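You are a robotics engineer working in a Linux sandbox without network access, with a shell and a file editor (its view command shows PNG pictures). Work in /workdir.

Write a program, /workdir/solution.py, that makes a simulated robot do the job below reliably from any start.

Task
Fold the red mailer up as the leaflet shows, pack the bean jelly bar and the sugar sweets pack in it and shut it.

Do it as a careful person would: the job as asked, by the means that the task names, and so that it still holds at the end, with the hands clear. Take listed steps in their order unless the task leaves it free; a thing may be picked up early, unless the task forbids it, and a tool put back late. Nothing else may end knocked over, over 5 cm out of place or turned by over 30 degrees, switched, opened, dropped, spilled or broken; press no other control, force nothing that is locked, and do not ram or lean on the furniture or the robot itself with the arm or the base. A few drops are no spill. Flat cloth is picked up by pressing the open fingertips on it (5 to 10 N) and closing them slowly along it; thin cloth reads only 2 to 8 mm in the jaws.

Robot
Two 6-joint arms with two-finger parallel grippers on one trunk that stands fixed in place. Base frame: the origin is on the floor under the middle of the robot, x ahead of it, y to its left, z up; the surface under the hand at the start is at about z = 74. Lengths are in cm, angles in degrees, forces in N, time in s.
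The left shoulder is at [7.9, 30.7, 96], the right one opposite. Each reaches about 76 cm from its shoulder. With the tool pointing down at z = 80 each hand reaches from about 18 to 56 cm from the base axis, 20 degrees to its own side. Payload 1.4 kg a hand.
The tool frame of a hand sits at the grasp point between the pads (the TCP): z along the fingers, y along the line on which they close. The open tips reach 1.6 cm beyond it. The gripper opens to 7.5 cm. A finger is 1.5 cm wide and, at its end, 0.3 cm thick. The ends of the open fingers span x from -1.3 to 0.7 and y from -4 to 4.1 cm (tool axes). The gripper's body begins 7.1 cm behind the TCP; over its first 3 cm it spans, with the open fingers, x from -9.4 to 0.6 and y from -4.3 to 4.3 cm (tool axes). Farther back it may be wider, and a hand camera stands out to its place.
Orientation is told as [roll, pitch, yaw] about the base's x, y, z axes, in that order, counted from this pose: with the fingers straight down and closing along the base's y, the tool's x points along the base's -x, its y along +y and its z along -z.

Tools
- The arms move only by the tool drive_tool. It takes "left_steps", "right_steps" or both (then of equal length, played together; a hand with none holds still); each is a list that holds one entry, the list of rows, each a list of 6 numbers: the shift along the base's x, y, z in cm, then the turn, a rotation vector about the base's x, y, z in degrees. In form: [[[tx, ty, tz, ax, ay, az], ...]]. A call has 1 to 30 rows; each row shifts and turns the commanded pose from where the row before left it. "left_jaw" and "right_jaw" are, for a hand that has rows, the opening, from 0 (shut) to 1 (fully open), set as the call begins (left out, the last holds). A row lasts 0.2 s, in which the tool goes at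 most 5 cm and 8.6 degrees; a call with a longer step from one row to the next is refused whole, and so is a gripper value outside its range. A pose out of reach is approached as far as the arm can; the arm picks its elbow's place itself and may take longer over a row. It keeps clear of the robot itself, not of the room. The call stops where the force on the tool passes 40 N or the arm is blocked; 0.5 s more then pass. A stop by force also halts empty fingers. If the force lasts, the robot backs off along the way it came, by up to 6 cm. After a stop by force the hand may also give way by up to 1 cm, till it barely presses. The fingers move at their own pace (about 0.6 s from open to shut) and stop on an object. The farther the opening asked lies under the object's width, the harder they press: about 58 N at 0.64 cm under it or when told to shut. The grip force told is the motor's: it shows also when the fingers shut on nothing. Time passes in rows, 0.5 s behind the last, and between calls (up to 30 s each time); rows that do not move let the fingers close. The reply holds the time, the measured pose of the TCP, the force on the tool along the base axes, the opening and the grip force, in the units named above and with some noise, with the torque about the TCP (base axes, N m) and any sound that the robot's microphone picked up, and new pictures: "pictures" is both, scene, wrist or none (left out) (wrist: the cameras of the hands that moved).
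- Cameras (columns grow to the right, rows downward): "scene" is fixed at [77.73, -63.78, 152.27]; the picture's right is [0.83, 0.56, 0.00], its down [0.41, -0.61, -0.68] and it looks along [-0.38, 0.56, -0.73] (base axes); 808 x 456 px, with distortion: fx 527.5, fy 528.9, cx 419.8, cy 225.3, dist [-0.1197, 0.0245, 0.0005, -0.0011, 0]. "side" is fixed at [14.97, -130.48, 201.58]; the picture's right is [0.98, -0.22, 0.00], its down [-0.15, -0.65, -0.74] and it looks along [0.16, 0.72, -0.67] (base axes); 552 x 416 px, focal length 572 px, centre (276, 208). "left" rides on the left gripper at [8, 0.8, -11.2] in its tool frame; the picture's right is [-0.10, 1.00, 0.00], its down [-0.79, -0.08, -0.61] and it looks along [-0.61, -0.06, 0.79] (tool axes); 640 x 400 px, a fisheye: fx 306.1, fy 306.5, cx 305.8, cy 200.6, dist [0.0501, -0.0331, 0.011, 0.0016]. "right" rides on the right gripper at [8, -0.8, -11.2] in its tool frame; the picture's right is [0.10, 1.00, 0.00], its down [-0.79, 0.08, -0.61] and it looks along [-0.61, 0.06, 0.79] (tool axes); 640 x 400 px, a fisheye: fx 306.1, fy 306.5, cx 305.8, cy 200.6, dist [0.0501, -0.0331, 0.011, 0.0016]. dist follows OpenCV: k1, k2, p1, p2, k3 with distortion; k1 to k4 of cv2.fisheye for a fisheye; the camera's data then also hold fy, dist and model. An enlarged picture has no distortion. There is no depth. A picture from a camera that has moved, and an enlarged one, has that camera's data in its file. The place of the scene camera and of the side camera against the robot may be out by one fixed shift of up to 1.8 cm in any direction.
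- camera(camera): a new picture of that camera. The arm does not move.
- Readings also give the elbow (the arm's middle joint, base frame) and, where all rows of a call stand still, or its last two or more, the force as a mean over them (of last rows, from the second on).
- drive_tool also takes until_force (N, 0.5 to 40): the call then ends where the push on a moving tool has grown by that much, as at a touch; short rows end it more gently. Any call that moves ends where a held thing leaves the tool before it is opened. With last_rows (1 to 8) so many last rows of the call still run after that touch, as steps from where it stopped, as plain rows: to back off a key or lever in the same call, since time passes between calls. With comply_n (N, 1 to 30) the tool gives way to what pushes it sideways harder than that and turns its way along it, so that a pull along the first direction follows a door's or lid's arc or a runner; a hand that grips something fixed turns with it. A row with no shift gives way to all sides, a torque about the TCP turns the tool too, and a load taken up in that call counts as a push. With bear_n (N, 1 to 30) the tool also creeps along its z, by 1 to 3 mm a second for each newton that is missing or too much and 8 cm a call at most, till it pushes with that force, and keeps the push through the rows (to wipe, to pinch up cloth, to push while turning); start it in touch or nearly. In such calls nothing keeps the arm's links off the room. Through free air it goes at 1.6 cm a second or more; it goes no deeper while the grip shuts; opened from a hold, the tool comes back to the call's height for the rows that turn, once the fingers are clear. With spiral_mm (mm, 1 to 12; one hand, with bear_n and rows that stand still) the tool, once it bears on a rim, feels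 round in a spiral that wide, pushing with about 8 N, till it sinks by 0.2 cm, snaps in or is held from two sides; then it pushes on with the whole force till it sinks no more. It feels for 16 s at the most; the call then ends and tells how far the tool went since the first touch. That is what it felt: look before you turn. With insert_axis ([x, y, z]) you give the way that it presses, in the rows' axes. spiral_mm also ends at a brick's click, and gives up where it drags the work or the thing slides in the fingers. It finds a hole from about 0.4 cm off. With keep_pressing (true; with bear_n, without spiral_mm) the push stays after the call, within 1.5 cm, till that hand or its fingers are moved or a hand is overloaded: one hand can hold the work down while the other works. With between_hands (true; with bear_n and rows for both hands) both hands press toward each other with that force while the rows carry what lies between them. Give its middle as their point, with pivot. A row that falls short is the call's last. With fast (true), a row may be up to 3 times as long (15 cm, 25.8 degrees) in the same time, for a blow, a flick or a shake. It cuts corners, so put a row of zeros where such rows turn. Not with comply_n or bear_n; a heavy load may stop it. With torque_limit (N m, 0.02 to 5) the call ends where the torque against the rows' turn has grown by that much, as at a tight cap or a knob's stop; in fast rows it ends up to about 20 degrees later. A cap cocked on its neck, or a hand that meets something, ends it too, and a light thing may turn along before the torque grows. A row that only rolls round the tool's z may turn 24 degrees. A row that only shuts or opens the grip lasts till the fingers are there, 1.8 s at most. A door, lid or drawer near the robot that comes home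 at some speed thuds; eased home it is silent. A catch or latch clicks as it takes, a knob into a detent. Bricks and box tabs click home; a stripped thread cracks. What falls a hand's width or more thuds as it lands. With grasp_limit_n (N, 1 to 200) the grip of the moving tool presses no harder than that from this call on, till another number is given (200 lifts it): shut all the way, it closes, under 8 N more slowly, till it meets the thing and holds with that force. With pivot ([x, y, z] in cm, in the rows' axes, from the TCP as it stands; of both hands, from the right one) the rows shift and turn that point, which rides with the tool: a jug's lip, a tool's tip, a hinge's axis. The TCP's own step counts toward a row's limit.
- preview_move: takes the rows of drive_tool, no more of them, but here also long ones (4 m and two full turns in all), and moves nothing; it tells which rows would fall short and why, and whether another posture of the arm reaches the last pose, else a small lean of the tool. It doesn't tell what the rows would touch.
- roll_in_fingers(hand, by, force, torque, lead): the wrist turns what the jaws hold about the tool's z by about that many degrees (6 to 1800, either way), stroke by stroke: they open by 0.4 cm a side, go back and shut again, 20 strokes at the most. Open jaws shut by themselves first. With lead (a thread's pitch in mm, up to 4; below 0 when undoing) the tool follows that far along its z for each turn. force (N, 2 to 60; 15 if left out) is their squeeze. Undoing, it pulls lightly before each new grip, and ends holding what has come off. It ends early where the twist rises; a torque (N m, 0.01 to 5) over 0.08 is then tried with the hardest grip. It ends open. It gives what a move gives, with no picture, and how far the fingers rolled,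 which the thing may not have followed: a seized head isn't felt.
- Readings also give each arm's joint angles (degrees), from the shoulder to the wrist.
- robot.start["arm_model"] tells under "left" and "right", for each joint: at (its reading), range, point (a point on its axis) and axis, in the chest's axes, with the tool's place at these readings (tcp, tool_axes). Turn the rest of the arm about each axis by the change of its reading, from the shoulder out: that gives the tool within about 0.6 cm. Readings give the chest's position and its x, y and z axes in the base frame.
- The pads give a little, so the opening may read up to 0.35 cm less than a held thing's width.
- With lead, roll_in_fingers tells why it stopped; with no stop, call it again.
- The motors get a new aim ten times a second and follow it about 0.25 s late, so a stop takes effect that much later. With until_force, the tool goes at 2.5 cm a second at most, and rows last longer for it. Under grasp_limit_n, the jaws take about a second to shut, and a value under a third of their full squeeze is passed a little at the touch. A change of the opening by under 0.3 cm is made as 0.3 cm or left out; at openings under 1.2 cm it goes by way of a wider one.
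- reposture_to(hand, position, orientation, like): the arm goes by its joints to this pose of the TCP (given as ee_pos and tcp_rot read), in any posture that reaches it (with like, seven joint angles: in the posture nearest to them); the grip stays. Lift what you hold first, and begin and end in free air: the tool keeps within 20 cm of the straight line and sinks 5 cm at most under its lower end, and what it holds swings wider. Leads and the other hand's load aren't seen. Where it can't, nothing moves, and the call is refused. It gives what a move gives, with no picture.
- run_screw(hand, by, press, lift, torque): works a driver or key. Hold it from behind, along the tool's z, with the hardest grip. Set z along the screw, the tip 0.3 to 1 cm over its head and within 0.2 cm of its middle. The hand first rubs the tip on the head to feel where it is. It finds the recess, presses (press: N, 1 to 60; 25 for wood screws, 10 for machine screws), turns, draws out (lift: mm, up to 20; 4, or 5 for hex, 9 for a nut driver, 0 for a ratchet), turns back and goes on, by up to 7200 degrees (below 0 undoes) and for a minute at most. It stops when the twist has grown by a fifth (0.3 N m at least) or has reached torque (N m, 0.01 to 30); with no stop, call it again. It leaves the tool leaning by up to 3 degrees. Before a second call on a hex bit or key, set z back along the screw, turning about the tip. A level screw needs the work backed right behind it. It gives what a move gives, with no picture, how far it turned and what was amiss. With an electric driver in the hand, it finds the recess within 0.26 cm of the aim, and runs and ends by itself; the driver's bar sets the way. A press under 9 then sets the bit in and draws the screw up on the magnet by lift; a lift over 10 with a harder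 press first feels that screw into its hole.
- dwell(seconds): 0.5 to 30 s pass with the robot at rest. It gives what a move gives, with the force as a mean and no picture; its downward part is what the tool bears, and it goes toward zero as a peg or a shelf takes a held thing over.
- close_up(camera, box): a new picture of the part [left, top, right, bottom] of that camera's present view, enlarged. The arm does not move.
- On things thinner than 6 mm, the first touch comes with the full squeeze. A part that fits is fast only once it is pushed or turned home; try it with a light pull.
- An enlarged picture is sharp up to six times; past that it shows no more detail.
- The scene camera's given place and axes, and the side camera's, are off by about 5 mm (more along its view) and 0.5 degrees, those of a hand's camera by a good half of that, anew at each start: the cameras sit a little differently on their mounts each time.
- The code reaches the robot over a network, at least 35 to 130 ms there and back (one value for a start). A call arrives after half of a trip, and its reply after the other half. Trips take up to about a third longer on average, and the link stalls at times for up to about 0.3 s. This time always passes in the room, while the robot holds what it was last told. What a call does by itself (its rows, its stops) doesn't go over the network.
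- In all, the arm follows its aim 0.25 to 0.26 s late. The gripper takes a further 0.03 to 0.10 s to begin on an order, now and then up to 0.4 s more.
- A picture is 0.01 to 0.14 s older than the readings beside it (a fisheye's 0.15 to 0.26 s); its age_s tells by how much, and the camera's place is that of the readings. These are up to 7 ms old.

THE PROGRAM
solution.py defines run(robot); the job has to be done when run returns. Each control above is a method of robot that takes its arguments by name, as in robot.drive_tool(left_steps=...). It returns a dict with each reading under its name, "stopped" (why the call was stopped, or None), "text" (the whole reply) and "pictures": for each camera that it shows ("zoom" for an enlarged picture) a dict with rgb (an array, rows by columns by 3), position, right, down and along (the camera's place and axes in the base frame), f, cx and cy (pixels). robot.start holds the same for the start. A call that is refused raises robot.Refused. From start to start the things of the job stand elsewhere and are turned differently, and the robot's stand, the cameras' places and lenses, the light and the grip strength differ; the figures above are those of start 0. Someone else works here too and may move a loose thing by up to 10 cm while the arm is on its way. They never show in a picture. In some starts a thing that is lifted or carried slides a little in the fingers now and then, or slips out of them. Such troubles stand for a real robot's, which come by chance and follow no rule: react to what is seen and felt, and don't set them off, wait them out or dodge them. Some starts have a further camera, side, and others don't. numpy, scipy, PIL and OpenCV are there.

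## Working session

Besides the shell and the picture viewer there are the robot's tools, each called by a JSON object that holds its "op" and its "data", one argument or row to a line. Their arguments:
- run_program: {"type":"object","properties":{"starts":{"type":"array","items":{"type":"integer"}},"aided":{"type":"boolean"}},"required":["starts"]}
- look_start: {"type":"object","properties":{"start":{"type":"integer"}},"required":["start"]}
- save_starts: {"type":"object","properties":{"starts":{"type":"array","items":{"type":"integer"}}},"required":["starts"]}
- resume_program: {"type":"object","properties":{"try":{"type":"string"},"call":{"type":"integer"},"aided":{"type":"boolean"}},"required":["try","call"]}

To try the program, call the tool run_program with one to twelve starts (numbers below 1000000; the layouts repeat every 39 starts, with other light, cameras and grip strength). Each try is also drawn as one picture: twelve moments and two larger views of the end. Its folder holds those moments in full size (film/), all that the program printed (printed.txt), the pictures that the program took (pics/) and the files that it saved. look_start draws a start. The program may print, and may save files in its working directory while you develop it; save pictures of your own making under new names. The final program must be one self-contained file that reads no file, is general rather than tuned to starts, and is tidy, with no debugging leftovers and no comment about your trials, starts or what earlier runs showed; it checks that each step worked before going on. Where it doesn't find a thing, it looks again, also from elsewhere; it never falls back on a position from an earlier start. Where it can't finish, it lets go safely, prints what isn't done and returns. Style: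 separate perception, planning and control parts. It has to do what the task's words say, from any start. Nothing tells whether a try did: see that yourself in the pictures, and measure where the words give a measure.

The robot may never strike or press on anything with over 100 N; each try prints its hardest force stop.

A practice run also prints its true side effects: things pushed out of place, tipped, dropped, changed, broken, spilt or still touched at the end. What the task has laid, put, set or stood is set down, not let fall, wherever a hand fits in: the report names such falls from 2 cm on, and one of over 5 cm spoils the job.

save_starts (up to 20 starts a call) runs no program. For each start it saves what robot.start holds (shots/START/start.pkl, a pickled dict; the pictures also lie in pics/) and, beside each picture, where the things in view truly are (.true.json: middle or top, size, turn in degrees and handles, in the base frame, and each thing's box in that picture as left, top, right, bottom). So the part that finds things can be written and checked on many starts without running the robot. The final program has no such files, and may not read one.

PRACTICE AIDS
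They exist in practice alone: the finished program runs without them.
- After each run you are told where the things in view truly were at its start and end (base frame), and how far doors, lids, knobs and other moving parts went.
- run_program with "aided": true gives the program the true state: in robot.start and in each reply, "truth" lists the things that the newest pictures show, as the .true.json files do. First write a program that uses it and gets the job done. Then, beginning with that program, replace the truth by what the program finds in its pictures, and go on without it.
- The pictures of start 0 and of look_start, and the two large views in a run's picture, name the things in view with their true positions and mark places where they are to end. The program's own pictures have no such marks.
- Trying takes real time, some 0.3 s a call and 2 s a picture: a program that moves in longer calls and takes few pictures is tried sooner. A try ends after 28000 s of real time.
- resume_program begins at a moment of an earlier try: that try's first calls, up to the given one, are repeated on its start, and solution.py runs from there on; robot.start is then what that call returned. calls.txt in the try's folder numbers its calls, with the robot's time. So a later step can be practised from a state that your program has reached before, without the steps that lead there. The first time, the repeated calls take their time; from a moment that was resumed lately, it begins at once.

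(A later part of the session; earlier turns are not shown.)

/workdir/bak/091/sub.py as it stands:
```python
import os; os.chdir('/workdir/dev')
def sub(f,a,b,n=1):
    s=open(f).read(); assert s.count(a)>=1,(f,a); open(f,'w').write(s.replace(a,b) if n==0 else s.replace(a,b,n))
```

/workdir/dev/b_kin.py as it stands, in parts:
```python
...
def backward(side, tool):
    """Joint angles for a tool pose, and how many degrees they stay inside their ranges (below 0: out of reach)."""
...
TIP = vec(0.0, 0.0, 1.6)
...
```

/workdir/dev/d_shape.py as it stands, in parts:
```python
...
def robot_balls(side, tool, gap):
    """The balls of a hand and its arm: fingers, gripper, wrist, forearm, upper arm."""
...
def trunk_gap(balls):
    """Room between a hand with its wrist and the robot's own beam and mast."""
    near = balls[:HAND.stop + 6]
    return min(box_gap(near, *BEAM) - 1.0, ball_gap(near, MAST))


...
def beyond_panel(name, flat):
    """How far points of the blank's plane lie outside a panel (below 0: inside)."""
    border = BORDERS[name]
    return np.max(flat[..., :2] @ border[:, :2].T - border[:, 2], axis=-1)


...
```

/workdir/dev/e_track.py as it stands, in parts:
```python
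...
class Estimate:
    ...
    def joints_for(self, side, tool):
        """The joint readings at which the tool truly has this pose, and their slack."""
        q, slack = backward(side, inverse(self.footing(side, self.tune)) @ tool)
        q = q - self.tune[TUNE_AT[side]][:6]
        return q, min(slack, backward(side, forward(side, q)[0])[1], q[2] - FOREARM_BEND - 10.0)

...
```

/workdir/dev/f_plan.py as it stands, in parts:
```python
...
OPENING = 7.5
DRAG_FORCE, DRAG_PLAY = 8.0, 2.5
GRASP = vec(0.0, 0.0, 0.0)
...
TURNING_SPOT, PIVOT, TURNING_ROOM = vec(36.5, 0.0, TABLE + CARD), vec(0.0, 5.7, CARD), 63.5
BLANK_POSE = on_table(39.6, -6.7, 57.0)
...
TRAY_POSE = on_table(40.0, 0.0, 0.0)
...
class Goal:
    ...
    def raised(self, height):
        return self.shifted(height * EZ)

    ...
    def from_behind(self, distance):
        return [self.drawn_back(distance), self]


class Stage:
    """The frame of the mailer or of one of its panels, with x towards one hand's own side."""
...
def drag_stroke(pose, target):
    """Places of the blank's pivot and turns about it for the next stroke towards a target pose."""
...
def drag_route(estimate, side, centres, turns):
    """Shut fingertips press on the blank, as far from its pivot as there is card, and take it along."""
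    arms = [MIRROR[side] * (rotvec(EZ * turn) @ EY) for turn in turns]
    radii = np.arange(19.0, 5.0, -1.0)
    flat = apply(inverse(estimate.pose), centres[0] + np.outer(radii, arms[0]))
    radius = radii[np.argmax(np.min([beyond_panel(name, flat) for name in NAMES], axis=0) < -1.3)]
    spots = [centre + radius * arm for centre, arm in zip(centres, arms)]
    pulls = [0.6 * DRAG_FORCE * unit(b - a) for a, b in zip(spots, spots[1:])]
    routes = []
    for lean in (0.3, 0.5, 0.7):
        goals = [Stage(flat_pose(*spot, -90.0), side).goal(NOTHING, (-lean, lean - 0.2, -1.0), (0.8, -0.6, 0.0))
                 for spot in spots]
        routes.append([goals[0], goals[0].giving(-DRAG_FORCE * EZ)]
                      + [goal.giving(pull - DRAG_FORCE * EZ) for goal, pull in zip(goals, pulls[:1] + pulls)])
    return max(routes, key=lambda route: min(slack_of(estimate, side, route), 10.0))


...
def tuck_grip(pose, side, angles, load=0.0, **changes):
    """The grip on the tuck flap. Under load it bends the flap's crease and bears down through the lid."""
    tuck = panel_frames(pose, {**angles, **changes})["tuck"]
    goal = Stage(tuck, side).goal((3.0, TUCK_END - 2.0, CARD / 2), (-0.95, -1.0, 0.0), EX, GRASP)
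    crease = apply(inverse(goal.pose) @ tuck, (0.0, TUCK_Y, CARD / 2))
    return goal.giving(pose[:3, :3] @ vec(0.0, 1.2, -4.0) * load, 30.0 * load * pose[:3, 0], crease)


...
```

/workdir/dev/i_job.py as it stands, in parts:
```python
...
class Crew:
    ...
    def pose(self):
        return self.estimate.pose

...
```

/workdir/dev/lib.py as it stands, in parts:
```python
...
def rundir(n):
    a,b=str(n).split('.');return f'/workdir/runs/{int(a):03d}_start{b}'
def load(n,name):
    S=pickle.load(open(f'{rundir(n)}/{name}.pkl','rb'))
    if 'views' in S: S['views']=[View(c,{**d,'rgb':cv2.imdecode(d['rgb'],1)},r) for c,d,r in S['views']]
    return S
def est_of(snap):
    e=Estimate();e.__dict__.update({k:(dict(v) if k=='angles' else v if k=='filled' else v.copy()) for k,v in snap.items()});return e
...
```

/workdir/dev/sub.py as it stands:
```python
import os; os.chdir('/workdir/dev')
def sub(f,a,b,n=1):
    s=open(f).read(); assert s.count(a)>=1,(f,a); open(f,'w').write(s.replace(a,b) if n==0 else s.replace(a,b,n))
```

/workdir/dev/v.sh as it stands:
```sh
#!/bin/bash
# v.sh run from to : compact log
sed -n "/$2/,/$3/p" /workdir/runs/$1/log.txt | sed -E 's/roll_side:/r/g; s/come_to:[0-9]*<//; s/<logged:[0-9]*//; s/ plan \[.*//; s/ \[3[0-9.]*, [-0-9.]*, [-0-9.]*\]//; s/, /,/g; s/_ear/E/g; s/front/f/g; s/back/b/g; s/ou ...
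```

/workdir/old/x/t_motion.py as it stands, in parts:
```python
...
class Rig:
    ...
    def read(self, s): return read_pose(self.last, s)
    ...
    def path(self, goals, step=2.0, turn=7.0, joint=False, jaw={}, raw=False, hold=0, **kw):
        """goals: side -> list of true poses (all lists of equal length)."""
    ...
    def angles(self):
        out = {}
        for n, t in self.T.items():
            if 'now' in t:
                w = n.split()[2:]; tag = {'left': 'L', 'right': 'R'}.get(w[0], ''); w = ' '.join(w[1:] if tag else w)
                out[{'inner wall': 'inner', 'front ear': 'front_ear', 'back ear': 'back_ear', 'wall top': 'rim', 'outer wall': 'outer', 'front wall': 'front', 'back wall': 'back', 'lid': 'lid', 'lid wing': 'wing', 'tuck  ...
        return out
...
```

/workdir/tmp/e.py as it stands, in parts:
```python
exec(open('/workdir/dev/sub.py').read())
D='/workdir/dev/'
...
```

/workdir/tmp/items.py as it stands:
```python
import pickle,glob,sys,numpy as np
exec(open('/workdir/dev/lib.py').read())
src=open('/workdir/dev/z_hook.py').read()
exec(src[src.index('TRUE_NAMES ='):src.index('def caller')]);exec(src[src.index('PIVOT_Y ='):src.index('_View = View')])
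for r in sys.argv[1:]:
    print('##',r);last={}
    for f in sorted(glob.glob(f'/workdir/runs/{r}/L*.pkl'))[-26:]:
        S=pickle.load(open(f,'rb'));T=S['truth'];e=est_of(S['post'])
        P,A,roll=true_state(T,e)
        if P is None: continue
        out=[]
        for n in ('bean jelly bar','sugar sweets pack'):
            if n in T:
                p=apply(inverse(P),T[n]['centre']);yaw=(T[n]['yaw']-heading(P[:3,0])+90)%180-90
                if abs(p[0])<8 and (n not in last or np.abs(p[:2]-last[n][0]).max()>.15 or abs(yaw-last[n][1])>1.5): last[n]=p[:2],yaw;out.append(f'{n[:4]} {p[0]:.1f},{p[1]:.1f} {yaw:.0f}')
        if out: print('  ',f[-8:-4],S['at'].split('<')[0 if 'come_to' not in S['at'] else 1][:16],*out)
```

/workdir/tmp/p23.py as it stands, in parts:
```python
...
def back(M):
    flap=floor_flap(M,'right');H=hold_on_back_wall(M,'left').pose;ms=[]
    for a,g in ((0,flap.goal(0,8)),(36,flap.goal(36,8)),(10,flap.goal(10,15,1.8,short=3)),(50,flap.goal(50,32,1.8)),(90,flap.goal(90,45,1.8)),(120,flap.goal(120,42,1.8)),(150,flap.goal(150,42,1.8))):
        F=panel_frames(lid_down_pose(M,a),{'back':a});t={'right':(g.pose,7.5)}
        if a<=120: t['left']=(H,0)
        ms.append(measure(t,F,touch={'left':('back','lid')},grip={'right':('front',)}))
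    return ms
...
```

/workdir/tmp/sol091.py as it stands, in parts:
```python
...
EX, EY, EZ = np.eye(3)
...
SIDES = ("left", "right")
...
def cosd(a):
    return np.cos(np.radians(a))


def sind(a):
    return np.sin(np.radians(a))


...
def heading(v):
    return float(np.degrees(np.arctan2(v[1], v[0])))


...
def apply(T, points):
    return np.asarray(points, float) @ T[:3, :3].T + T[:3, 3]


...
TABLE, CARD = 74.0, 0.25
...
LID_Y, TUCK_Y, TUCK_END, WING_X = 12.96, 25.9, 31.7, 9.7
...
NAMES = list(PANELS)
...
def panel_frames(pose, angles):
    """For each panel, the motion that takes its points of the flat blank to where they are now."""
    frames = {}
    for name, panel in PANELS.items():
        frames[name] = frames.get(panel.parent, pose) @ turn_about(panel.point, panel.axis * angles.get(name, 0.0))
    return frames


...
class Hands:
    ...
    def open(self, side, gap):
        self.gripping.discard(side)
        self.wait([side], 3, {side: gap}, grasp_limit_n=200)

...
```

```bash
cd /workdir; sed -n 262,520p dev/f_plan.py
```

```text
    """The angle that a crease springs back to from a bend."""
    return float(np.interp(angle, *CREASE_SET))


def strain(angle, rest):
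    """The share of its yield moment that a crease gives at an angle."""
    bend = max(float(np.interp(rest, *CREASE_SET[::-1])), rest + 20.0)
    return float(np.clip((angle - rest) / (bend - rest), 0.0, 1.0))


def named(side, name):
    """The true name of a panel that the right hand's plans name so."""
    return name[:-1] + {"L": "R", "R": "L"}[name[-1]] if side == "left" and name[-1] in "LR" else name


def own_frames(side, angles, **changes):
    """The panels in the mailer's frame as the right hand's plans see them."""
    return panel_frames(np.eye(4), {**{named(side, name): angle for name, angle in angles.items()}, **changes})


class Flap:
    """A flap that is taken up by its free edge with the outer pad of the open hand."""

    def __init__(self, stage, hinge, outward, length, strength, camera, gap):
        self.stage, self.hinge, self.outward, self.camera = stage, vec(*hinge), outward, camera
        self.length, self.load, self.gap = length, strength / length, gap

    def goal(self, angle, lean, depth=0.0, inward=0.0, upward=0.0, short=0.0):
        """The tip on the edge, or on the face at a depth from the edge."""
        along = -sind(lean) * self.outward - cosd(lean) * EZ
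        place = self.hinge + (self.length - depth) * (cosd(angle) * self.outward + sind(angle) * EZ)
        pad = TIP + EY * self.gap / 2 * np.sign(np.cross(along, self.camera) @ self.outward)
        return self.stage.goal(place + short * self.outward, along, self.camera, pad,
                               upward * EZ - inward * self.outward)

    def pushed(self, angle, lean, depth, across, along):
        """A goal with forces across the flap and along it towards its crease."""
        return self.goal(angle, lean, depth, along * cosd(angle) + across * sind(angle),
                         across * cosd(angle) - along * sind(angle))

    def catch(self, squeeze, lean):
        """Press on the table and slide against the flat edge."""
        return [self.goal(0, lean, 0, 0, -6, 1.2), self.goal(0, lean, 0, 2, -6), self.goal(0, lean, 0, squeeze + 1, -5)]

    def lift(self, squeeze, lean, top):
        """Take the edge up by friction, pushing along the card all the way."""
        return [self.pushed(a, lean, 0, 0.3 + self.load * strain(a, 0.0), squeeze * np.interp(a, (30, 60), (1.0, 0.5)))
                for a in np.linspace(0.0, top, 8)]

    def wedge(self):
        """The hand leans far out and brings its tip in under the raised edge, just above the table."""
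        return [self.goal(0.0, 45.0, depth).raised(z) for depth, z in ((-2.0, 4.0), (-2.0, 0.65), (3.0, 0.65))]

    def leaned_on(self, angle, load=1.0):
        """The tip on the flap's face; past upright it pushes so that the card does not slide on the table."""
        along = 2.5 * min(1.0, np.tan(np.radians(165.0 - max(angle, 120.0)))) * np.interp(angle, (90.0, 120.0), (0.0, 1.0))
        depth = np.interp(angle, (90.0, 140.0), (3.0, 2.2))
        return self.pushed(angle, np.interp(angle, (90.0, 120.0), (45.0, 42.0)), depth, 2.6 * load, along * load)


class Push:
    """The shut fingertips take a flap round its crease, pressing on a spot of its outer face."""

    def __init__(self, hinge, spot, strength, keys, touched=None):
        """Keys are rows of (angle, lean in x, lean in y, bearing of the hand's camera)."""
        self.hinge, self.spot, self.keys, self.touched = hinge, vec(*spot, 0.0), np.array(keys), touched or hinge
        panel = PANELS[hinge]
        self.force = strength / np.linalg.norm(np.cross(self.spot - panel.point, panel.axis))

    def goal(self, pose, side, angles, angle, load=0.0):
        flap = own_frames(side, angles, **{self.hinge: angle})[self.touched]
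        x, y, bearing = (np.interp(angle, self.keys[:, 0], self.keys[:, k]) for k in (1, 2, 3))
        along = vec(x, y, -1.0)
        overhang = np.tan(np.arcsin(np.clip(-unit(along) @ flap[:3, 2], 0.0, 0.7)))
        place = apply(flap, self.spot - (BALL_RADIUS + 2.3 * overhang) * EZ)
        return Stage(pose, side).goal(place, along, (sind(bearing), -cosd(bearing), 0.0), BALL,
                                      load * self.force * flap[:3, 2])


# -- holds that keep the mailer in place
def hold_on_back_wall(pose, side):
    return Stage(pose, side).goal((4.0, 12.0, CARD), (-0.8, -0.68, -1.0), (1.0, -0.14, 0.0))


def hold_on_floor(pose, side):
    return Stage(pose, side).goal((4.15, -0.8, CARD), (-0.15, 0.42, -1.0), (-0.36, -0.93, 0.0))


def hold_on_lid(pose, side, angles, **changes):
    """The grip on the tuck flap from the side, with the jaws upright however far the lid leans back."""
    place = apply(own_frames(side, angles, **changes)["tuck"], (5.0, TUCK_END - 2.2, CARD / 2))
    return Stage(pose, side).goal(place, (-1.7, -0.03, -1.0), EX, GRASP)


def hold_behind(pose, side):
    """The fingertips on the table as a stop behind the back wall."""
    return Stage(pose, side).goal((3.0, HALF_DEPTH + 0.8, 0.0), (-0.8, -0.35, -1.0), EX)


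# -- front wall, back wall and ears
EAR_PUSH = {
    "front": Push("front_earR", (14.9, -9.8), YIELD["ear"],
                  [(-15, -0.1, 0.35, -62), (70, -0.7, 0.31, -48), (156, -1.04, -0.05, -55)]),
    "back": Push("back_earR", (14.9, 9.8), YIELD["ear"],
                 [(-15, -0.9, -0.07, -33), (70, -1.0, 0.1, -62), (156, -1.0, 0.65, -80)])}
WALL_PUSH = {
    "front": Push("front", (9.0, -11.6), 16.0, [(40, -0.5, 0.35, 90), (100, -0.5, 0.2, 90)]),
    "back": Push("back", (12.7, 16.6), 14.0, [(48, -1.5, 0.25, -75), (75, -0.9, 0.05, -45)], "wingR")}


def floor_flap(pose, side, front=0.0):
    """The floor and the front wall as one flap."""
    length = np.hypot(2 * HALF_DEPTH + WALL * cosd(front), WALL * sind(front))
    return Flap(Stage(pose, side), (2.6, HALF_DEPTH, 0.0), -EY, length, YIELD["back"], -EX, OPENING)


def front_grip(pose, side, floor, front, load=0.0):
    """The grip on the front wall. Under load it bears the back crease on the table while the front one bends."""
    wall = panel_frames(pose, {"floor": floor, "front": front})["front"]
    goal = Stage(wall, side).goal((3.2, -10.9, CARD / 2), EY, EX, GRASP)
    foot = apply(inverse(goal.pose) @ pose, PANELS["back"].point)
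    return goal.giving(-load * YIELD["front"] / (2 * HALF_DEPTH * cosd(min(floor, 60.0))) * EZ, point=foot)


def within_reach(floor, front):
    """Angles that put the grip on the front wall at the same place, with the hand no steeper than the arm allows."""
    excess = max(floor + front - 80.0, 0.0) * (floor > 20.0)
    return floor + 0.32 * excess, front - 1.32 * excess


def lowering_route(pose, side, floor, front):
    """The raised floor is brought down by its front wall, which stays upright, so that the lid comes up."""
    lifted, lowered = frame(None, 0.4 * EZ) @ pose, frame(None, 0.4 * EZ) @ LOWERING_POSE
    route = [front_grip(blend(lifted, lowered, s), side, *within_reach(floor + (52.0 - floor) * s, front))
             for s in (0.0, 0.25, 0.5, 0.75, 1.0)]
    return route + [front_grip(LOWERING_POSE, side, 52.0 * (1.0 - s), max(10.0 + 80.0 * s, front), 1.0)
                    for s in (0.1, 0.25, 0.5, 0.75, 1.0)]


def sliding_route(start, end, side, front, load):
    return [front_grip(blend(start, end, s), side, 0.0, front, load) for s in (0.25, 0.5, 0.75, 1.0)]


# -- side walls
def side_flap(pose, side):
    return Flap(Stage(pose, side), (HALF_WIDTH, -1.0, 0.0), EX, INNER_END - HALF_WIDTH, YIELD["side"], FRONTWARD, 3.6)


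def curling_route(pose, side):
    """From the lifted edge the pad bends the inner wall up a little more, then lets it down."""
    pad = TIP - EY * side_flap(pose, side).gap / 2
    return [Stage(pose, side).goal((x, -1.0, z), (-sind(lean), 0.0, -cosd(lean)), FRONTWARD, pad, force)
            for x, z, lean, force in ((22.0, 5.2, 18.0, (-5.5, 0.0, -2.5)), (20.8, 5.8, 24.0, (-4.5, 0.0, -3.0)),
                                      (23.0, 4.5, 30.0, NOTHING), (25.3, 2.5, 35.0, NOTHING))]


def under_side(pose, side, x, z, force=NOTHING):
    """The outer fingertip at a place under the side flap, the hand leaning far out."""
    return Stage(pose, side).goal((x, -1.0, z), (-1.15, 0.15, -1.0), FRONTWARD, TIP - EY * OPENING / 2, force)


def raise_side(pose, side, outer, rim, load):
    flap = panel_frames(np.eye(4), {"outerR": outer, "rimR": rim + 8.0 * load})
    x, _, z = apply(flap["innerR"], (INNER_X + 1.4, 0.0, 0.0))
    return under_side(pose, side, x, z, 2.8 * load * flap["outerR"][:3, 2])


def roll_over(pose, side, outer, rim, inner, reach, lean, force=NOTHING, gap=OPENING):
    """The inner fingertip turns the inner wall over while the other finger comes to back the outer wall."""
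    frames = panel_frames(np.eye(4), {"outerR": outer, "rimR": rim, "innerR": inner})
    spot = apply(frames["innerR"], (INNER_X + reach, -1.0, 0.0))
    thickness = np.interp(outer + rim + inner, (150.0, 200.0), (0.3, 0.0))
    corner = 0.5 * np.interp(outer + rim + inner, (100.0, 150.0, 210.0, 260.0), (0.0, 1.0, 1.0, 0.0))
    point = TIP + vec(corner, gap / 2 + thickness, 0.0)
    return Stage(pose, side).goal(spot, (-sind(lean), 0.55, -cosd(lean)), FRONTWARD, point, force)


def rolling_routes(pose, side, outer, rim, inner):
    """The goals that push a raised side upright, and the goals, with their gaps, that bend it over the ears."""
    if rim + inner > 85.0:
        return ([behind_side(pose, side, a, 55.0, OPENING, push)
                 for a, push in ((outer - 12.0, 0.0), (max(outer, 70.0), 2.5), (89.0, 4.5))],
                [(behind_side(pose, side, 90.0, lean, gap, 4.5), gap) for lean, gap in ((35.0, 5.2), (12.0, 3.6))])
    up = [roll_over(pose, side, a, rim + b, inner + b / 3, 4.3, lean, (-push, 0.0, 0.0)) for a, b, lean, push in (
        (outer - 7.0, 0, 45, 0.0), (max(outer, 60.0), 4, 45, 1.0), (75, 6, 45, 1.2), (85, 8, 40, 1.2))]
    return up, [(roll_over(pose, side, a, max(b, rim + 8.0), max(c, inner + 3.0), reach, lean, (-x, 0.0, -z), gap), gap)
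                for a, b, c, reach, lean, x, z, gap in (
                    (87, 0, 0, 3.5, 30, 2.0, 0.8, OPENING), (90, 45, 11, 3.4, 15, 2.8, 3.2, OPENING),
                    (90, 68, 13, 3.2, 5, 2.0, 4.3, OPENING), (90, 85, 15, 3.0, 0, 1.2, 5.0, 5.7),
                    (90, 90, 28, 2.8, 0, 0.7, 5.5, 3.8))]


def behind_side(pose, side, outer, lean, gap, push):
    """The outer fingertip on the outer wall of a side that is doubled already, with the inner one above it."""
    wall = panel_frames(np.eye(4), {"outerR": outer})["outerR"]
    return Stage(pose, side).goal(apply(wall, (HALF_WIDTH + 4.3, -0.6, 0.0)), (-sind(lean), 0.55, -cosd(lean)),
                                  FRONTWARD, TIP - EY * gap / 2, push * wall[:3, 2])


def straddle(pose, side, z, gap=0.9, down=0.0):
    """The fingers on both sides of a side wall, the outer one along its face, with their tips at a height."""
    place = (HALF_WIDTH + CARD / 2 - gap / 2, -0.8, z)
    return Stage(pose, side).goal(place, (0.0, 0.45, -1.0), FRONTWARD, TIP + 0.5 * EX, -down * EZ)


# -- the lid
WING_PUSH = Push("wingR", (13.7, 19.6), YIELD["wing"],
                 [(-15, -2.0, -0.05, -47), (80, -1.5, 0.3, -27), (168, -0.3, 1.67, -41)])
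TUCK_PUSH = Push("tuck", (1.0, TUCK_Y + 3.5), YIELD["tuck"], [(30, -0.25, 0.4, 35), (108, -0.37, 1.2, 70)])
PINCH = 4.7


def tuck_grip(pose, side, angles, load=0.0, **changes):
    """The grip on the tuck flap. Under load it bends the flap's crease and bears down through the lid."""
    tuck = panel_frames(pose, {**angles, **changes})["tuck"]
    goal = Stage(tuck, side).goal((3.0, TUCK_END - 2.0, CARD / 2), (-0.95, -1.0, 0.0), EX, GRASP)
    crease = apply(inverse(goal.pose) @ tuck, (0.0, TUCK_Y, CARD / 2))
    return goal.giving(pose[:3, :3] @ vec(0.0, 1.2, -4.0) * load, 30.0 * load * pose[:3, 0], crease)


def tuck_force(flap, tuck, reach, tuck_moment, lid_moment):
    """The force on a spot of the tuck flap that loads its crease and the lid's as told."""
    across, lid = tuck_moment / reach, TUCK_Y - LID_Y
    along = (lid_moment - across * (reach + lid * cosd(tuck))) / (lid * sind(tuck))
    return across * flap[:3, 2] + along * flap[:3, 1]


def on_tuck_face(pose, side, angles, lid, tuck, lid_load):
    """The shut fingertips on the tuck flap draw the lid down."""
    flap = panel_frames(pose, {**angles, "lid": lid, "tuck": tuck})["tuck"]
    force = tuck_force(flap, tuck, 3.5, YIELD["tuck"] * strain(tuck, angles["tuck"]), lid_load * YIELD["lid"])
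    return TUCK_PUSH.goal(pose, side, {**angles, "lid": lid}, tuck).giving(force)


def on_tuck_edge(pose, side, angles, lid, tuck, load):
    """The flank of the shut fingers on the tuck flap's edge bends it and leaves the lid as it is."""
    flap = own_frames(side, angles, lid=lid, tuck=tuck)["tuck"]
    return Stage(pose, side).goal(apply(flap, (-2.0, TUCK_END, 0.0)), (-0.25, -0.05, -1.0), EX, vec(0.0, -0.55, 0.1),
                                  tuck_force(flap, tuck, TUCK_END - TUCK_Y, 26.0 * load, 0.0))


def pinch_tuck(pose, side, angles, lid, tuck, load):
    """The lower fingertip holds the tuck flap in, with the upper one over the lid."""
    flap, lean = own_frames(side, angles, lid=lid, tuck=tuck)["tuck"], max(lid, 56.0) - 31.0
    force = tuck_force(flap, tuck, 4.0, 26.0 * load, max(lid - angles["lid"], 0.0))
    return Stage(pose, side).goal(apply(flap, (-2.0, TUCK_Y + 4.0, 0.0)), (-0.08, sind(lean), -cosd(lean)), EX,
                                  TIP + EY * PINCH / 2, force)


def on_lid(pose, side, angles, lid, y, down):
    """The upper fingertip presses the lid home while the lower one swings out over the front wall."""
    lean = np.interp(lid, (70.0, 80.0, 90.0), (39.0, 16.0, 4.0))
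    return Stage(pose, side).goal(apply(own_frames(side, angles, lid=lid)["lid"], (-2.0, y, 0.0)),
                                  (-0.08, sind(lean), -cosd(lean)), EX, TIP - EY * PINCH / 2,
                                  (0.0, 1.5 * (lid < 80), -down))
```

```bash
cd /workdir; cat > tmp/tg.py <<'E'
import sys
exec(open('/workdir/dev/lib.py').read())
for r in '21 1 14 15 16 17 18 19 20 22 23 24'.split():
    out=[]
    for f in sorted(glob.glob(rundir('91.'+r)+'/L*.pkl')):
        n=os.path.basename(f)[:-4]
        if int(n[1:])<520: continue
        S=pickle.load(open(f,'rb'))
        if not S['at'].startswith('fold:1748<fold_wing') and not S['at'].startswith('lay_in:2177'): continue
        e=est_of(S['post'])
        out.append((n,round(e.pose[0,3],1),round(e.angles['lid']),round(e.angles['tuck']),[[round(e.joints_for(s,g.pose)[1]) for g in tuck_grip(e.pose,s,e.angles).from_behind(5.0)] for s in SIDES]))
    print(r,out[-3:])
S=pickle.load(open(rundir('91.21')+'/L0660.pkl','rb'));e=est_of(S['post']);print(e.angles)
for g in tuck_grip(e.pose,'right',e.angles).from_behind(5.0): print(e.joints_for('right',g.pose),backward('right',g.pose))
for tk in (-10,-5,0,5,10):
  for lid in (-5,0,5,10):
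    print(tk,lid,[(round(backward('right',g.pose)[1])) for g in tuck_grip(TRAY_POSE,'right',{**e.angles,'lid':lid,'tuck':tk}).from_behind(5.0)],end='; ')
  print()
E
python3 tmp/tg.py; sed -n 88,100p dev/e_track.py
```

```text
21 [('L0624', np.float64(41.0), 1, -6, [[2, 12], [-10, 5]]), ('L0660', np.float64(40.9), -2, -3, [[-2, 8], [-10, 4]]), ('L0705', np.float64(40.6), -3, 2, [[10, 17], [4, 10]])]
1 [('L0560', np.float64(39.4), 2, -4, [[15, 21], [13, 22]]), ('L0595', np.float64(39.0), -1, -2, [[11, 18], [10, 19]]), ('L0635', np.float64(39.1), -3, 0, [[13, 19], [10, 18]])]
14 [('L0541', np.float64(40.2), 2, -2, [[19, 28], [6, 13]]), ('L0576', np.float64(40.2), 1, -1, [[19, 27], [6, 13]]), ('L0614', np.float64(40.2), -1, 2, [[20, 27], [7, 13]])]
15 [('L0537', np.float64(39.1), 1, -3, [[8, 16], [16, 27]]), ('L0574', np.float64(38.9), -3, 2, [[6, 13], [17, 27]]), ('L0614', np.float64(38.6), -1, -3, [[7, 14], [14, 26]])]
16 [('L0549', np.float64(40.2), 2, -1, [[15, 21], [19, 26]]), ('L0585', np.float64(40.2), 0, 1, [[14, 20], [21, 28]]), ('L0626', np.float64(39.9), 1, -1, [[15, 21], [17, 25]])]
17 [('L0570', np.float64(40.5), 1, -2, [[17, 23], [8, 15]]), ('L0604', np.float64(40.3), 1, -4, [[13, 20], [5, 12]]), ('L0644', np.float64(40.3), -2, 0, [[13, 19], [4, 10]])]
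18 [('L0595', np.float64(40.2), 1, -1, [[15, 25], [10, 16]]), ('L0631', np.float64(40.0), -1, 1, [[15, 24], [9, 15]]), ('L0670', np.float64(40.0), -4, 4, [[13, 22], [7, 12]])]
19 [('L0600', np.float64(40.6), 1, -3, [[11, 19], [2, 9]]), ('L0634', np.float64(40.5), -2, 3, [[13, 19], [3, 9]]), ('L0671', np.float64(40.4), -1, 1, [[13, 20], [3, 9]])]
20 [('L0580', np.float64(40.3), 1, -1, [[17, 23], [8, 15]]), ('L0614', np.float64(40.4), -2, 1, [[13, 19], [6, 12]]), ('L0654', np.float64(40.2), -3, 3, [[16, 22], [6, 12]])]
22 [('L0579', np.float64(40.0), 1, -4, [[12, 19], [8, 15]]), ('L0613', np.float64(40.0), 0, -1, [[15, 21], [13, 19]]), ('L0654', np.float64(39.7), -2, -2, [[9, 15], [5, 12]])]
23 [('L0615', np.float64(39.4), 2, -1, [[20, 29], [16, 24]]), ('L0649', np.float64(39.2), 1, -3, [[16, 25], [15, 22]]), ('L0690', np.float64(38.8), -1, -2, [[14, 23], [9, 17]])]
24 [('L0644', np.float64(39.6), 1, -1, [[17, 23], [13, 20]]), ('L0680', np.float64(39.4), 1, -2, [[13, 19], [12, 20]]), ('L0721', np.float64(39.5), -2, 0, [[9, 16], [8, 15]])]
{'floor': np.float64(0.1187676256946091), 'front': np.float64(89.21555751782455), 'back': np.float64(89.15362952824661), 'lid': np.float64(-1.8454844299677853), 'tuck': np.float64(-2.9687201987804763), 'front_earR': np.float64(89.61986122423127), 'back_earR': np.float64(89.59995492165596), 'outerR': np.float64(89.53671423924084), 'rimR': np.float64(87.02340735835533), 'innerR': np.float64(92.99429337218189), 'wingR': np.float64(94.30148521510175), 'front_earL': np.float64(89.6), 'back_earL': np.float64(89.59996387157813), 'outerL': np.float64(89.70467065038869), 'rimL': np.float64(87.05648585778253), 'innerL': np.float64(92.98683138508835), 'wingL': np.float64(0.023556442092688257)}
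(array([ 19.22,  58.56,  14.54,  97.84,  50.2 , -58.96]), -9.839889286162162) (array([ 18.92,  46.81,  36.32,  83.37,  47.9 , -62.1 ]), 3.4817841916262893)
(array([ 23.14,  51.2 ,  37.67,  78.69,  51.22, -53.88]), 3.736898831341904) (array([ 22.96,  44.74,  48.78,  69.51,  48.96, -56.89]), 10.452683009884858)
-10 -5 [-19, -9]; -10 0 [-12, 4]; -10 5 [10, 18]; -10 10 [22, 32]; 
-5 -5 [-12, -1]; -5 0 [6, 13]; -5 5 [20, 27]; -5 10 [30, 41]; 
0 -5 [1, 9]; 0 0 [16, 23]; 0 5 [28, 37]; 0 10 [38, 48]; 
5 -5 [12, 18]; 5 0 [27, 32]; 5 5 [37, 46]; 5 10 [46, 55]; 
10 -5 [23, 28]; 10 0 [35, 42]; 10 5 [44, 53]; 10 10 [53, 59]; 
        return frame(None, t[6:9]) @ turn_about(vec(35.0, 0.0, TABLE), vec(t[9], t[10], 0.0))

    def tool(self, side, joints, tune=None):
        tune = self.tune if tune is None else tune
        return self.footing(side, tune) @ forward(side, joints + tune[TUNE_AT[side]][:6])[0]

    def joints_for(self, side, tool):
        """The joint readings at which the tool truly has this pose, and their slack."""
        q, slack = backward(side, inverse(self.footing(side, self.tune)) @ tool)
        q = q - self.tune[TUNE_AT[side]][:6]
        return q, min(slack, backward(side, forward(side, q)[0])[1], q[2] - FOREARM_BEND - 10.0)

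    def eye(self, view, tune=None):
```

```bash
cd /workdir/dev; python3 - <<'E'
exec(open('/workdir/dev/sub.py').read())
sub('f_plan.py','''    """The grip on the tuck flap. Under load it bends the flap's crease and bears down through the lid."""
    tuck = panel_frames(pose, {**angles, **changes})["tuck"]
    goal = Stage(tuck, side).goal((3.0, TUCK_END - 2.0, CARD / 2), (-0.95, -1.0, 0.0), EX, GRASP)
''','''    """The grip on the tuck flap, never leaning back. Under load it bends the flap and bears down through the lid."""
    angles = {**angles, **changes}
    tuck, tilt = panel_frames(pose, angles)["tuck"], max(92.0 - angles["back"] - angles["lid"] - angles["tuck"], 0.0)
    goal = Stage(tuck, side).goal((3.0, TUCK_END - 2.0, CARD / 2), (-0.95, -cosd(tilt), -sind(tilt)), EX, GRASP)
''')
E
cd ..; python3 tmp/tg.py | cut -c1-230; cat > tmp/dr.py <<'E'
import sys
exec(open('/workdir/dev/lib.py').read())
for r in '21 1 14 17 19 23 24'.split():
    for f in sorted(glob.glob(rundir('91.'+r)+'/L*.pkl')):
        n=os.path.basename(f)[:-4]
        if int(n[1:])>220: continue
        S=pickle.load(open(f,'rb'))
        if not S['at'].startswith('drag:1868'): continue
        e=est_of(S['post']);st=drag_stroke(e.pose,BLANK_POSE);o=[]
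        for s in SIDES:
            R=drag_route(e,s,*st);tips=np.array([apply(g.pose,TIP) for g in R])
            o.append((s,'minx %.1f'%tips[:,0].min(),'j %.0f'%min(e.joints_for(s,g.pose)[1] for g in R),'trunk %.1f'%min(trunk_gap(robot_balls(s,g.pose,0.)) for g in R+[R[0].raised(8),R[-1].raised(8)])))
        print(r,n,np.round(apply(e.pose,PIVOT)[:2],1),round(heading(e.pose[:3,0])+90),'turn',round(st[1][-1]-st[1][0]),o)
E
python3 tmp/dr.py
```

```text
21 [('L0624', np.float64(41.0), 1, -6, [[18, 25], [13, 18]]), ('L0660', np.float64(40.9), -2, -3, [[15, 21], [11, 16]]), ('L0705', np.float64(40.6), -3, 2, [[17, 23], [12, 16]])]
1 [('L0560', np.float64(39.4), 2, -4, [[24, 29], [22, 30]]), ('L0595', np.float64(39.0), -1, -2, [[22, 27], [22, 29]]), ('L0635', np.float64(39.1), -3, 0, [[22, 27], [20, 26]])]
14 [('L0541', np.float64(40.2), 2, -2, [[24, 33], [12, 17]]), ('L0576', np.float64(40.2), 1, -1, [[24, 31], [12, 18]]), ('L0614', np.float64(40.2), -1, 2, [[23, 30], [11, 16]])]
15 [('L0537', np.float64(39.1), 1, -3, [[19, 24], [25, 36]]), ('L0574', np.float64(38.9), -3, 2, [[15, 20], [25, 35]]), ('L0614', np.float64(38.6), -1, -3, [[19, 24], [25, 36]])]
16 [('L0549', np.float64(40.2), 2, -1, [[19, 24], [23, 30]]), ('L0585', np.float64(40.2), 0, 1, [[17, 22], [23, 31]]), ('L0626', np.float64(39.9), 1, -1, [[20, 25], [22, 29]])]
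17 [('L0570', np.float64(40.5), 1, -2, [[23, 28], [14, 20]]), ('L0604', np.float64(40.3), 1, -4, [[23, 28], [16, 21]]), ('L0644', np.float64(40.3), -2, 0, [[22, 27], [12, 18]])]
18 [('L0595', np.float64(40.2), 1, -1, [[20, 30], [16, 21]]), ('L0631', np.float64(40.0), -1, 1, [[20, 29], [15, 20]]), ('L0670', np.float64(40.0), -4, 4, [[19, 26], [12, 17]])]
19 [('L0600', np.float64(40.6), 1, -3, [[20, 27], [11, 17]]), ('L0634', np.float64(40.5), -2, 3, [[20, 25], [9, 15]]), ('L0671', np.float64(40.4), -1, 1, [[20, 26], [10, 16]])]
20 [('L0580', np.float64(40.3), 1, -1, [[23, 28], [15, 21]]), ('L0614', np.float64(40.4), -2, 1, [[20, 25], [12, 18]]), ('L0654', np.float64(40.2), -3, 3, [[21, 26], [11, 17]])]
22 [('L0579', np.float64(40.0), 1, -4, [[22, 27], [19, 24]]), ('L0613', np.float64(40.0), 0, -1, [[21, 26], [19, 25]]), ('L0654', np.float64(39.7), -2, -2, [[20, 26], [17, 23]])]
23 [('L0615', np.float64(39.4), 2, -1, [[25, 33], [22, 28]]), ('L0649', np.float64(39.2), 1, -3, [[24, 33], [24, 30]]), ('L0690', np.float64(38.8), -1, -2, [[25, 33], [21, 28]])]
24 [('L0644', np.float64(39.6), 1, -1, [[23, 28], [19, 25]]), ('L0680', np.float64(39.4), 1, -2, [[21, 26], [21, 27]]), ('L0721', np.float64(39.5), -2, 0, [[18, 24], [17, 23]])]
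{'floor': np.float64(0.1187676256946091), 'front': np.float64(89.21555751782455), 'back': np.float64(89.15362952824661), 'lid': np.float64(-1.8454844299677853), 'tuck': np.float64(-2.9687201987804763), 'front_earR': np.float64(89.
(array([ 20.31,  38.99,  51.06,  73.53,  53.14, -58.63]), 11.48660936632698) (array([ 20.05,  34.3 ,  58.16,  66.66,  50.85, -61.75]), 17.61870860148111)
(array([ 24.14,  40.56,  57.06,  63.11,  54.59, -54.08]), 16.056770319819975) (array([ 24.01,  36.19,  63.75,  56.28,  52.36, -57.08]), 22.657497214035267)
-10 -5 [14, 19]; -10 0 [19, 25]; -10 5 [24, 31]; -10 10 [27, 37]; 
-5 -5 [15, 20]; -5 0 [20, 26]; -5 5 [24, 32]; -5 10 [30, 41]; 
0 -5 [16, 21]; 0 0 [22, 27]; 0 5 [28, 37]; 0 10 [38, 48]; 
5 -5 [17, 23]; 5 0 [27, 32]; 5 5 [37, 46]; 5 10 [46, 55]; 
10 -5 [23, 28]; 10 0 [35, 42]; 10 5 [44, 53]; 10 10 [53, 59]; 
21 L0039 [47.4 -6.6] -39 turn 0 [('left', 'minx 36.5', 'j 47', 'trunk 11.7'), ('right', 'minx 36.5', 'j 43', 'trunk 11.7')]
21 L0054 [38.4 -0.7] -38 turn 60 [('left', 'minx 29.0', 'j 37', 'trunk 4.2'), ('right', 'minx 28.9', 'j 38', 'trunk 4.1')]
21 L0068 [33.5 -0.1] -2 turn 61 [('left', 'minx 33.5', 'j 51', 'trunk 8.7'), ('right', 'minx 24.4', 'j 24', 'trunk -0.4')]
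21 L0103 [33.1  0.1] -5 turn 0 [('left', 'minx 33.1', 'j 43', 'trunk 8.2'), ('right', 'minx 33.1', 'j 46', 'trunk 8.2')]
21 L0117 [35.1 -0.1] -11 turn 60 [('left', 'minx 29.0', 'j 36', 'trunk 4.2'), ('right', 'minx 27.1', 'j 36', 'trunk 2.2')]
21 L0131 [36.9  1.5] 39 turn 21 [('left', 'minx 36.9', 'j 49', 'trunk 12.1'), ('right', 'minx 33.5', 'j 48', 'trunk 8.6')]
21 L0165 [42.1 -0.9] 57 turn -1 [('left', 'minx 42.1', 'j 62', 'trunk 17.2'), ('right', 'minx 42.1', 'j 56', 'trunk 17.3')]
1 L0053 [42.3  9.2] -49 turn 0 [('left', 'minx 36.5', 'j 51', 'trunk 11.7'), ('right', 'minx 36.5', 'j 52', 'trunk 11.7')]
1 L0066 [37.2  1.2] -49 turn 60 [('left', 'minx 28.5', 'j 36', 'trunk 3.7'), ('right', 'minx 29.7', 'j 43', 'trunk 4.9')]
1 L0078 [35.9  0.6] -6 turn 60 [('left', 'minx 30.0', 'j 43', 'trunk 5.2'), ('right', 'minx 27.4', 'j 35', 'trunk 2.6')]
1 L0092 [36.6  0.9] 38 turn 22 [('left', 'minx 36.6', 'j 51', 'trunk 11.8'), ('right', 'minx 33.1', 'j 44', 'trunk 8.2')]
14 L0070 [35.9  0. ] 24 turn 35 [('left', 'minx 35.9', 'j 50', 'trunk 11.1'), ('right', 'minx 32.3', 'j 44', 'trunk 7.5')]
14 L0083 [43.3 -1. ] 51 turn 8 [('left', 'minx 41.7', 'j 60', 'trunk 16.8'), ('right', 'minx 42.3', 'j 52', 'trunk 17.5')]
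17 L0053 [ 34.7 -14.2] -20 turn 0 [('left', 'minx 34.7', 'j 53', 'trunk 9.9'), ('right', 'minx 34.7', 'j 47', 'trunk 9.9')]
17 L0067 [36.2 -1.8] -18 turn 60 [('left', 'minx 29.0', 'j 38', 'trunk 4.2'), ('right', 'minx 28.2', 'j 36', 'trunk 3.4')]
17 L0081 [36.1  0.4] 27 turn 33 [('left', 'minx 36.1', 'j 50', 'trunk 11.3'), ('right', 'minx 32.5', 'j 50', 'trunk 7.6')]
19 L0052 [38.4  1. ] 153 turn -60 [('left', 'minx 30.9', 'j 43', 'trunk 6.1'), ('right', 'minx 28.0', 'j 34', 'trunk 3.2')]
19 L0064 [38.1 -0.6] 106 turn -52 [('left', 'minx 29.8', 'j 29', 'trunk 5.0'), ('right', 'minx 35.3', 'j 49', 'trunk 10.5')]
19 L0076 [41.7 -1.9] 73 turn -18 [('left', 'minx 38.9', 'j 53', 'trunk 14.1'), ('right', 'minx 39.7', 'j 58', 'trunk 14.9')]
23 L0069 [30.5 13.4] -15 turn 0 [('left', 'minx 30.5', 'j 34', 'trunk 5.6'), ('right', 'minx 30.5', 'j 54', 'trunk 5.6')]
23 L0081 [35.8  1.4] -16 turn 60 [('left', 'minx 29.0', 'j 38', 'trunk 4.2'), ('right', 'minx 27.8', 'j 37', 'trunk 3.0')]
23 L0093 [36.6  1.1] 33 turn 27 [('left', 'minx 36.6', 'j 51', 'trunk 11.8'), ('right', 'minx 33.6', 'j 51', 'trunk 8.8')]
23 L0105 [41.  -0.9] 47 turn 13 [('left', 'minx 40.6', 'j 62', 'trunk 15.8'), ('right', 'minx 39.5', 'j 60', 'trunk 14.7')]
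23 L0138 [42.1 -1.7] 59 turn -3 [('left', 'minx 41.6', 'j 61', 'trunk 16.8'), ('right', 'minx 42.1', 'j 62', 'trunk 17.2')]
24 L0055 [ 42.2 -14.9] 182 turn 0 [('left', 'minx 36.5', 'j 44', 'trunk 11.7'), ('right', 'minx 36.5', 'j 53', 'trunk 11.7')]
24 L0068 [38.9 -2.3] 188 turn 0 [('left', 'minx 36.5', 'j 52', 'trunk 11.7'), ('right', 'minx 36.5', 'j 54', 'trunk 11.7')]
24 L0080 [37.5 -0.2] 192 turn -60 [('left', 'minx 30.0', 'j 40', 'trunk 5.2'), ('right', 'minx 28.5', 'j 39', 'trunk 3.7')]
24 L0094 [36.8 -0.2] 146 turn -60 [('left', 'minx 27.3', 'j 31', 'trunk 2.5'), ('right', 'minx 27.0', 'j 33', 'trunk 2.2')]
24 L0109 [37.3 -0.6] 95 turn -41 [('left', 'minx 30.7', 'j 37', 'trunk 5.8'), ('right', 'minx 36.8', 'j 56', 'trunk 11.9')]
24 L0122 [41.8 -1.8] 65 turn -11 [('left', 'minx 40.3', 'j 60', 'trunk 15.5'), ('right', 'minx 41.0', 'j 57', 'trunk 16.2')]
```

```bash
cd /workdir/dev; python3 - <<'E'
exec(open('/workdir/dev/sub.py').read())
sub('f_plan.py','''    """Shut fingertips press on the blank, as far from its pivot as there is card, and take it along."""
''','''    """Shut fingertips press on the blank, as far from its pivot as there is card and room, and take it along."""
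''')
sub('f_plan.py','''    radius = radii[np.argmax(np.min([beyond_panel(name, flat) for name in NAMES], axis=0) < -1.3)]
''','''    on_card = np.min([beyond_panel(name, flat) for name in NAMES], axis=0) < -1.3
    clear = np.min([centre[0] + radii * arm[0] for centre, arm in zip(centres, arms)], axis=0) > DRAG_NEAREST
    radius = radii[np.argmax(2 * on_card + clear)]
''')
sub('f_plan.py','DRAG_FORCE, DRAG_PLAY = 8.0, 2.5','DRAG_FORCE, DRAG_PLAY, DRAG_NEAREST = 8.0, 2.5, 26.5')
E
cd ..; python3 tmp/dr.py | head -8; dev/v.sh 091_start18 'lock the right' 'lock the left' 200 | cut -c1-200 | head -40
```

```text
21 L0039 [47.4 -6.6] -39 turn 0 [('left', 'minx 36.5', 'j 47', 'trunk 11.7'), ('right', 'minx 36.5', 'j 43', 'trunk 11.7')]
21 L0054 [38.4 -0.7] -38 turn 60 [('left', 'minx 29.0', 'j 37', 'trunk 4.2'), ('right', 'minx 28.9', 'j 38', 'trunk 4.1')]
21 L0068 [33.5 -0.1] -2 turn 61 [('left', 'minx 33.5', 'j 51', 'trunk 8.7'), ('right', 'minx 28.5', 'j 35', 'trunk 3.6')]
21 L0103 [33.1  0.1] -5 turn 0 [('left', 'minx 33.1', 'j 43', 'trunk 8.2'), ('right', 'minx 33.1', 'j 46', 'trunk 8.2')]
21 L0117 [35.1 -0.1] -11 turn 60 [('left', 'minx 29.0', 'j 36', 'trunk 4.2'), ('right', 'minx 27.1', 'j 36', 'trunk 2.2')]
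21 L0131 [36.9  1.5] 39 turn 21 [('left', 'minx 36.9', 'j 49', 'trunk 12.1'), ('right', 'minx 33.5', 'j 48', 'trunk 8.6')]
21 L0165 [42.1 -0.9] 57 turn -1 [('left', 'minx 42.1', 'j 62', 'trunk 17.2'), ('right', 'minx 42.1', 'j 56', 'trunk 17.3')]
1 L0053 [42.3  9.2] -49 turn 0 [('left', 'minx 36.5', 'j 51', 'trunk 11.7'), ('right', 'minx 36.5', 'j 52', 'trunk 11.7')]
== [288] lock the right side #0
== [288] raise the right side #0
[292] lift_side:2018 off [0.8,-0.2,0.0] fER=83(T91) fEL=84(T88) 
[305] lift_side:2027 off [0.8,-0.3,-0.2] fER=83(T91) bER=89(T86) rimR=16 fEL=84(T88) 
[319] lift_side:2041 off [0.9,-0.3,-0.1] f=81(T78) fER=82(T91) bER=90(T86) oR=52 fEL=84(T88) bEL=86(T83) 
[323] straighten:1989 off [0.8,-0.1,0.0] fER=79(T91) bER=91(T86) fEL=84(T88) bEL=87(T83) 
[332] straighten:1989 off [0.8,-0.2,-0.0] f=88 fER=79(T91) bER=93(T86) fEL=84(T88) bEL=87(T83) 
[345] grip_card:1729 off [0.8,-0.2,-0.1] b=74 fEL=84(T88) bEL=87(T83) 
[357] r2073 [40.2,-0.0,-0.5] off [0.8,-0.4,-0.3] b=91 lid=4 tuck=-5 fER=80(T91) bER=92(T88) oR=54(T50) fEL=84(T88) bEL=86(T83) 
  [367] MISHAP the i wall does not go over double_side:2087<fold_side:2132
[381] _hpersist:2462<lock_side:2140 off [0.9,-0.2,-0.1] f=83? b=74? tuck=-1? fER=76(T91) bER=91(T86) rimR=46(T57) iR=14(T2) fEL=94(T88) BAD
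== [381] lock the right side #1
[385] press:1724 off [0.8,-0.4,-0.1] f=83(T88) fER=76(T91) bER=87 oR=50 fEL=95(T88) BAD
[393] straighten:1989 off [0.8,-0.1,-0.0] f=82(T88) fER=76(T91) rimR=42(T57) iR=19(T2) fEL=95(T88) BAD
[405] grip_card:1729 off [0.8,-0.3,-0.0] f=92? rimR=41(T56) iR=20(T2) fEL=95(T88) BAD
[417] r2073 [40.0,1.2,2.4] off [0.8,-0.2,0.0] b=89 fER=76(T91) rimR=40(T56) iR=21(T2) BAD
  [436] ! heard: click,click seat_tabs:2102<fold_side:2133
[442] seat_tabs:2109<fold_side:2133 [40.0,1.3,2.3] off [0.9,-0.1,-0.1] fER=90 oR=87 rimR=81 iR=99 
== [448] lock the left side #0
```

```bash
cd /workdir; dev/v.sh 091_start19 'lock the right' 'lock the left' 200 | cut -c1-200 | head -30;  dev/v.sh 091_start23 'lock the left' 'lay the bean' 200 | cut -c1-200 | head -30; python3 tmp/items.py 091_start1 091_start14 091_start15 091_start16 091_start17 091_start18 091_start19 091_start20 091_start21 091_start22 091_start23 | grep bend_tuck
```

```text
== [296] lock the right side #0
== [296] raise the right side #0
[300] lift_side:2018 fER=84(T90) 
[313] lift_side:2027 fER=83(T90) bER=88 rimR=10 bEL=88(T84) 
[325] lift_side:2041 off [0.6,-0.1,-0.2] fER=83(T90) oR=53 bEL=89(T84) 
[329] straighten:1989 off [0.6,0.1,-0.1] fER=83(T90) bEL=89(T84) 
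[338] straighten:1989 f=91 fER=83(T90) bER=90(T86) bEL=89(T84) 
[351] grip_card:1729 b=74 bEL=89(T84) 
[363] r2073 [40.3,-0.5,-0.3] b=85(T91) lid=10(T3) fER=81(T90) bEL=89(T84) 
  [373] MISHAP the i wall does not go over double_side:2087<fold_side:2132
[387] _hpersist:2462<lock_side:2140 [40.6,1.2,3.1] off [0.7,-0.0,-0.3] b=73? lid=2? fER=80(T90) bER=86 oR=50 rimR=35(T50) iR=27(T6) fEL=93(T87) bEL=88(T84) rimL=3(T0) BAD
== [387] lock the right side #1
[391] press:1724 [40.5,1.1,3.1] off [0.6,-0.1,-0.3] fER=80(T90) fEL=87 
[398] straighten:1989 [40.5,1.3,3.1] off [0.6,0.1,-0.3] fER=80(T90) rimR=34(T50) iR=26(T6) BAD
[411] grip_card:1729 [40.6,0.8,2.8] off [0.7,-0.4,-0.7] rimR=33(T50) iR=27(T6) BAD
[423] r2073 [40.3,1.5,3.5] b=87 fER=80(T90) rimR=33(T50) iR=27(T6) BAD
  [442] ! heard: click,click seat_tabs:2102<fold_side:2133
[448] seat_tabs:2109<fold_side:2133 [40.5,1.5,3.1] off [0.7,-0.1,-0.1] fER=90 bER=90 oR=89 rimR=81 iR=99 
== [454] lock the left side #0
== [424] lock the left side #0
== [424] raise the left side #0
[433] press:1724 rimR=87(T91) iR=93(T88) 
[440] lift_side:2018 rimR=87(T91) iR=93(T88) 
[451] lift_side:2027 off [-0.6,0.0,0.7] rimR=87(T91) iR=93(T88) rimL=11(T7) wingL=4? 
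[464] lift_side:2041 tuck=0? rimR=87(T91) iR=93(T88) oL=46? rimL=15(T9) wingL=5(T1) 
[473] hold_side_wall:2058 lid=4(T1) rimR=87(T91) iR=93(T88) 
[481] r2073 off [-0.7,0.1,0.8] b=86(T89) rimR=87(T92) iR=93(T89) rimL=15(T9) 
  [506] ! left hand out of reach,approached as far as the arm can: row 1 (row 1: the arm can't take that pose from this posture; short by 0.0 cm and 3.0 degrees) seat_tabs:2099<fold_side:2133
[515] seat_tabs:2112<fold_side:2133 rimR=87(T92) iR=93(T88) oL=87 rimL=66(T70) iL=95(T108) 
== [521] lock the left side #1
[526] fold_side:2129 rimR=87(T92) iR=93(T88) rimL=65(T70) iL=95(T107) 
  [544] ! heard: click,click seat_tabs:2102<fold_side:2133
[550] seat_tabs:2109<fold_side:2133 b=89? rimR=87(T92) iR=93(T88) rimL=81 iL=99 
[565] fold_sides:2150 rimR=87(T91) iR=93(T88) rimL=87(T81) iL=93(T98) wingL=1 
== [565] lay the bean jelly bar in #0
   0647 bend_tuck:2214 bean -0.4,3.8 -1 suga -1.1,-2.7 -4
   0626 bend_tuck:2214 bean -0.2,3.6 -1 suga -1.0,-2.5 -3
   0626 bend_tuck:2214 bean -0.3,3.9 -0 suga -0.4,-2.2 -1
   0638 bend_tuck:2214 bean 0.1,3.8 -2 suga -0.9,-2.4 -4
   0656 bend_tuck:2214 bean 0.0,3.8 -1 suga -0.5,-2.7 -3
   0683 bend_tuck:2214 bean -0.2,3.9 -1 suga -1.1,-2.5 -4
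   0683 bend_tuck:2214 bean -0.1,4.1 -0 suga -0.4,-1.9 -1
   0666 bend_tuck:2214 bean 0.4,3.9 -1 suga -0.3,-2.3 -3
   0717 bend_tuck:2214 bean -0.2,3.8 -1 suga -0.4,-2.3 -4
   0666 bend_tuck:2214 bean 0.0,4.0 -1 suga -1.0,-2.6 -4
   0702 bend_tuck:2214 bean 0.1,3.9 -1 suga -0.6,-2.7 -3
```

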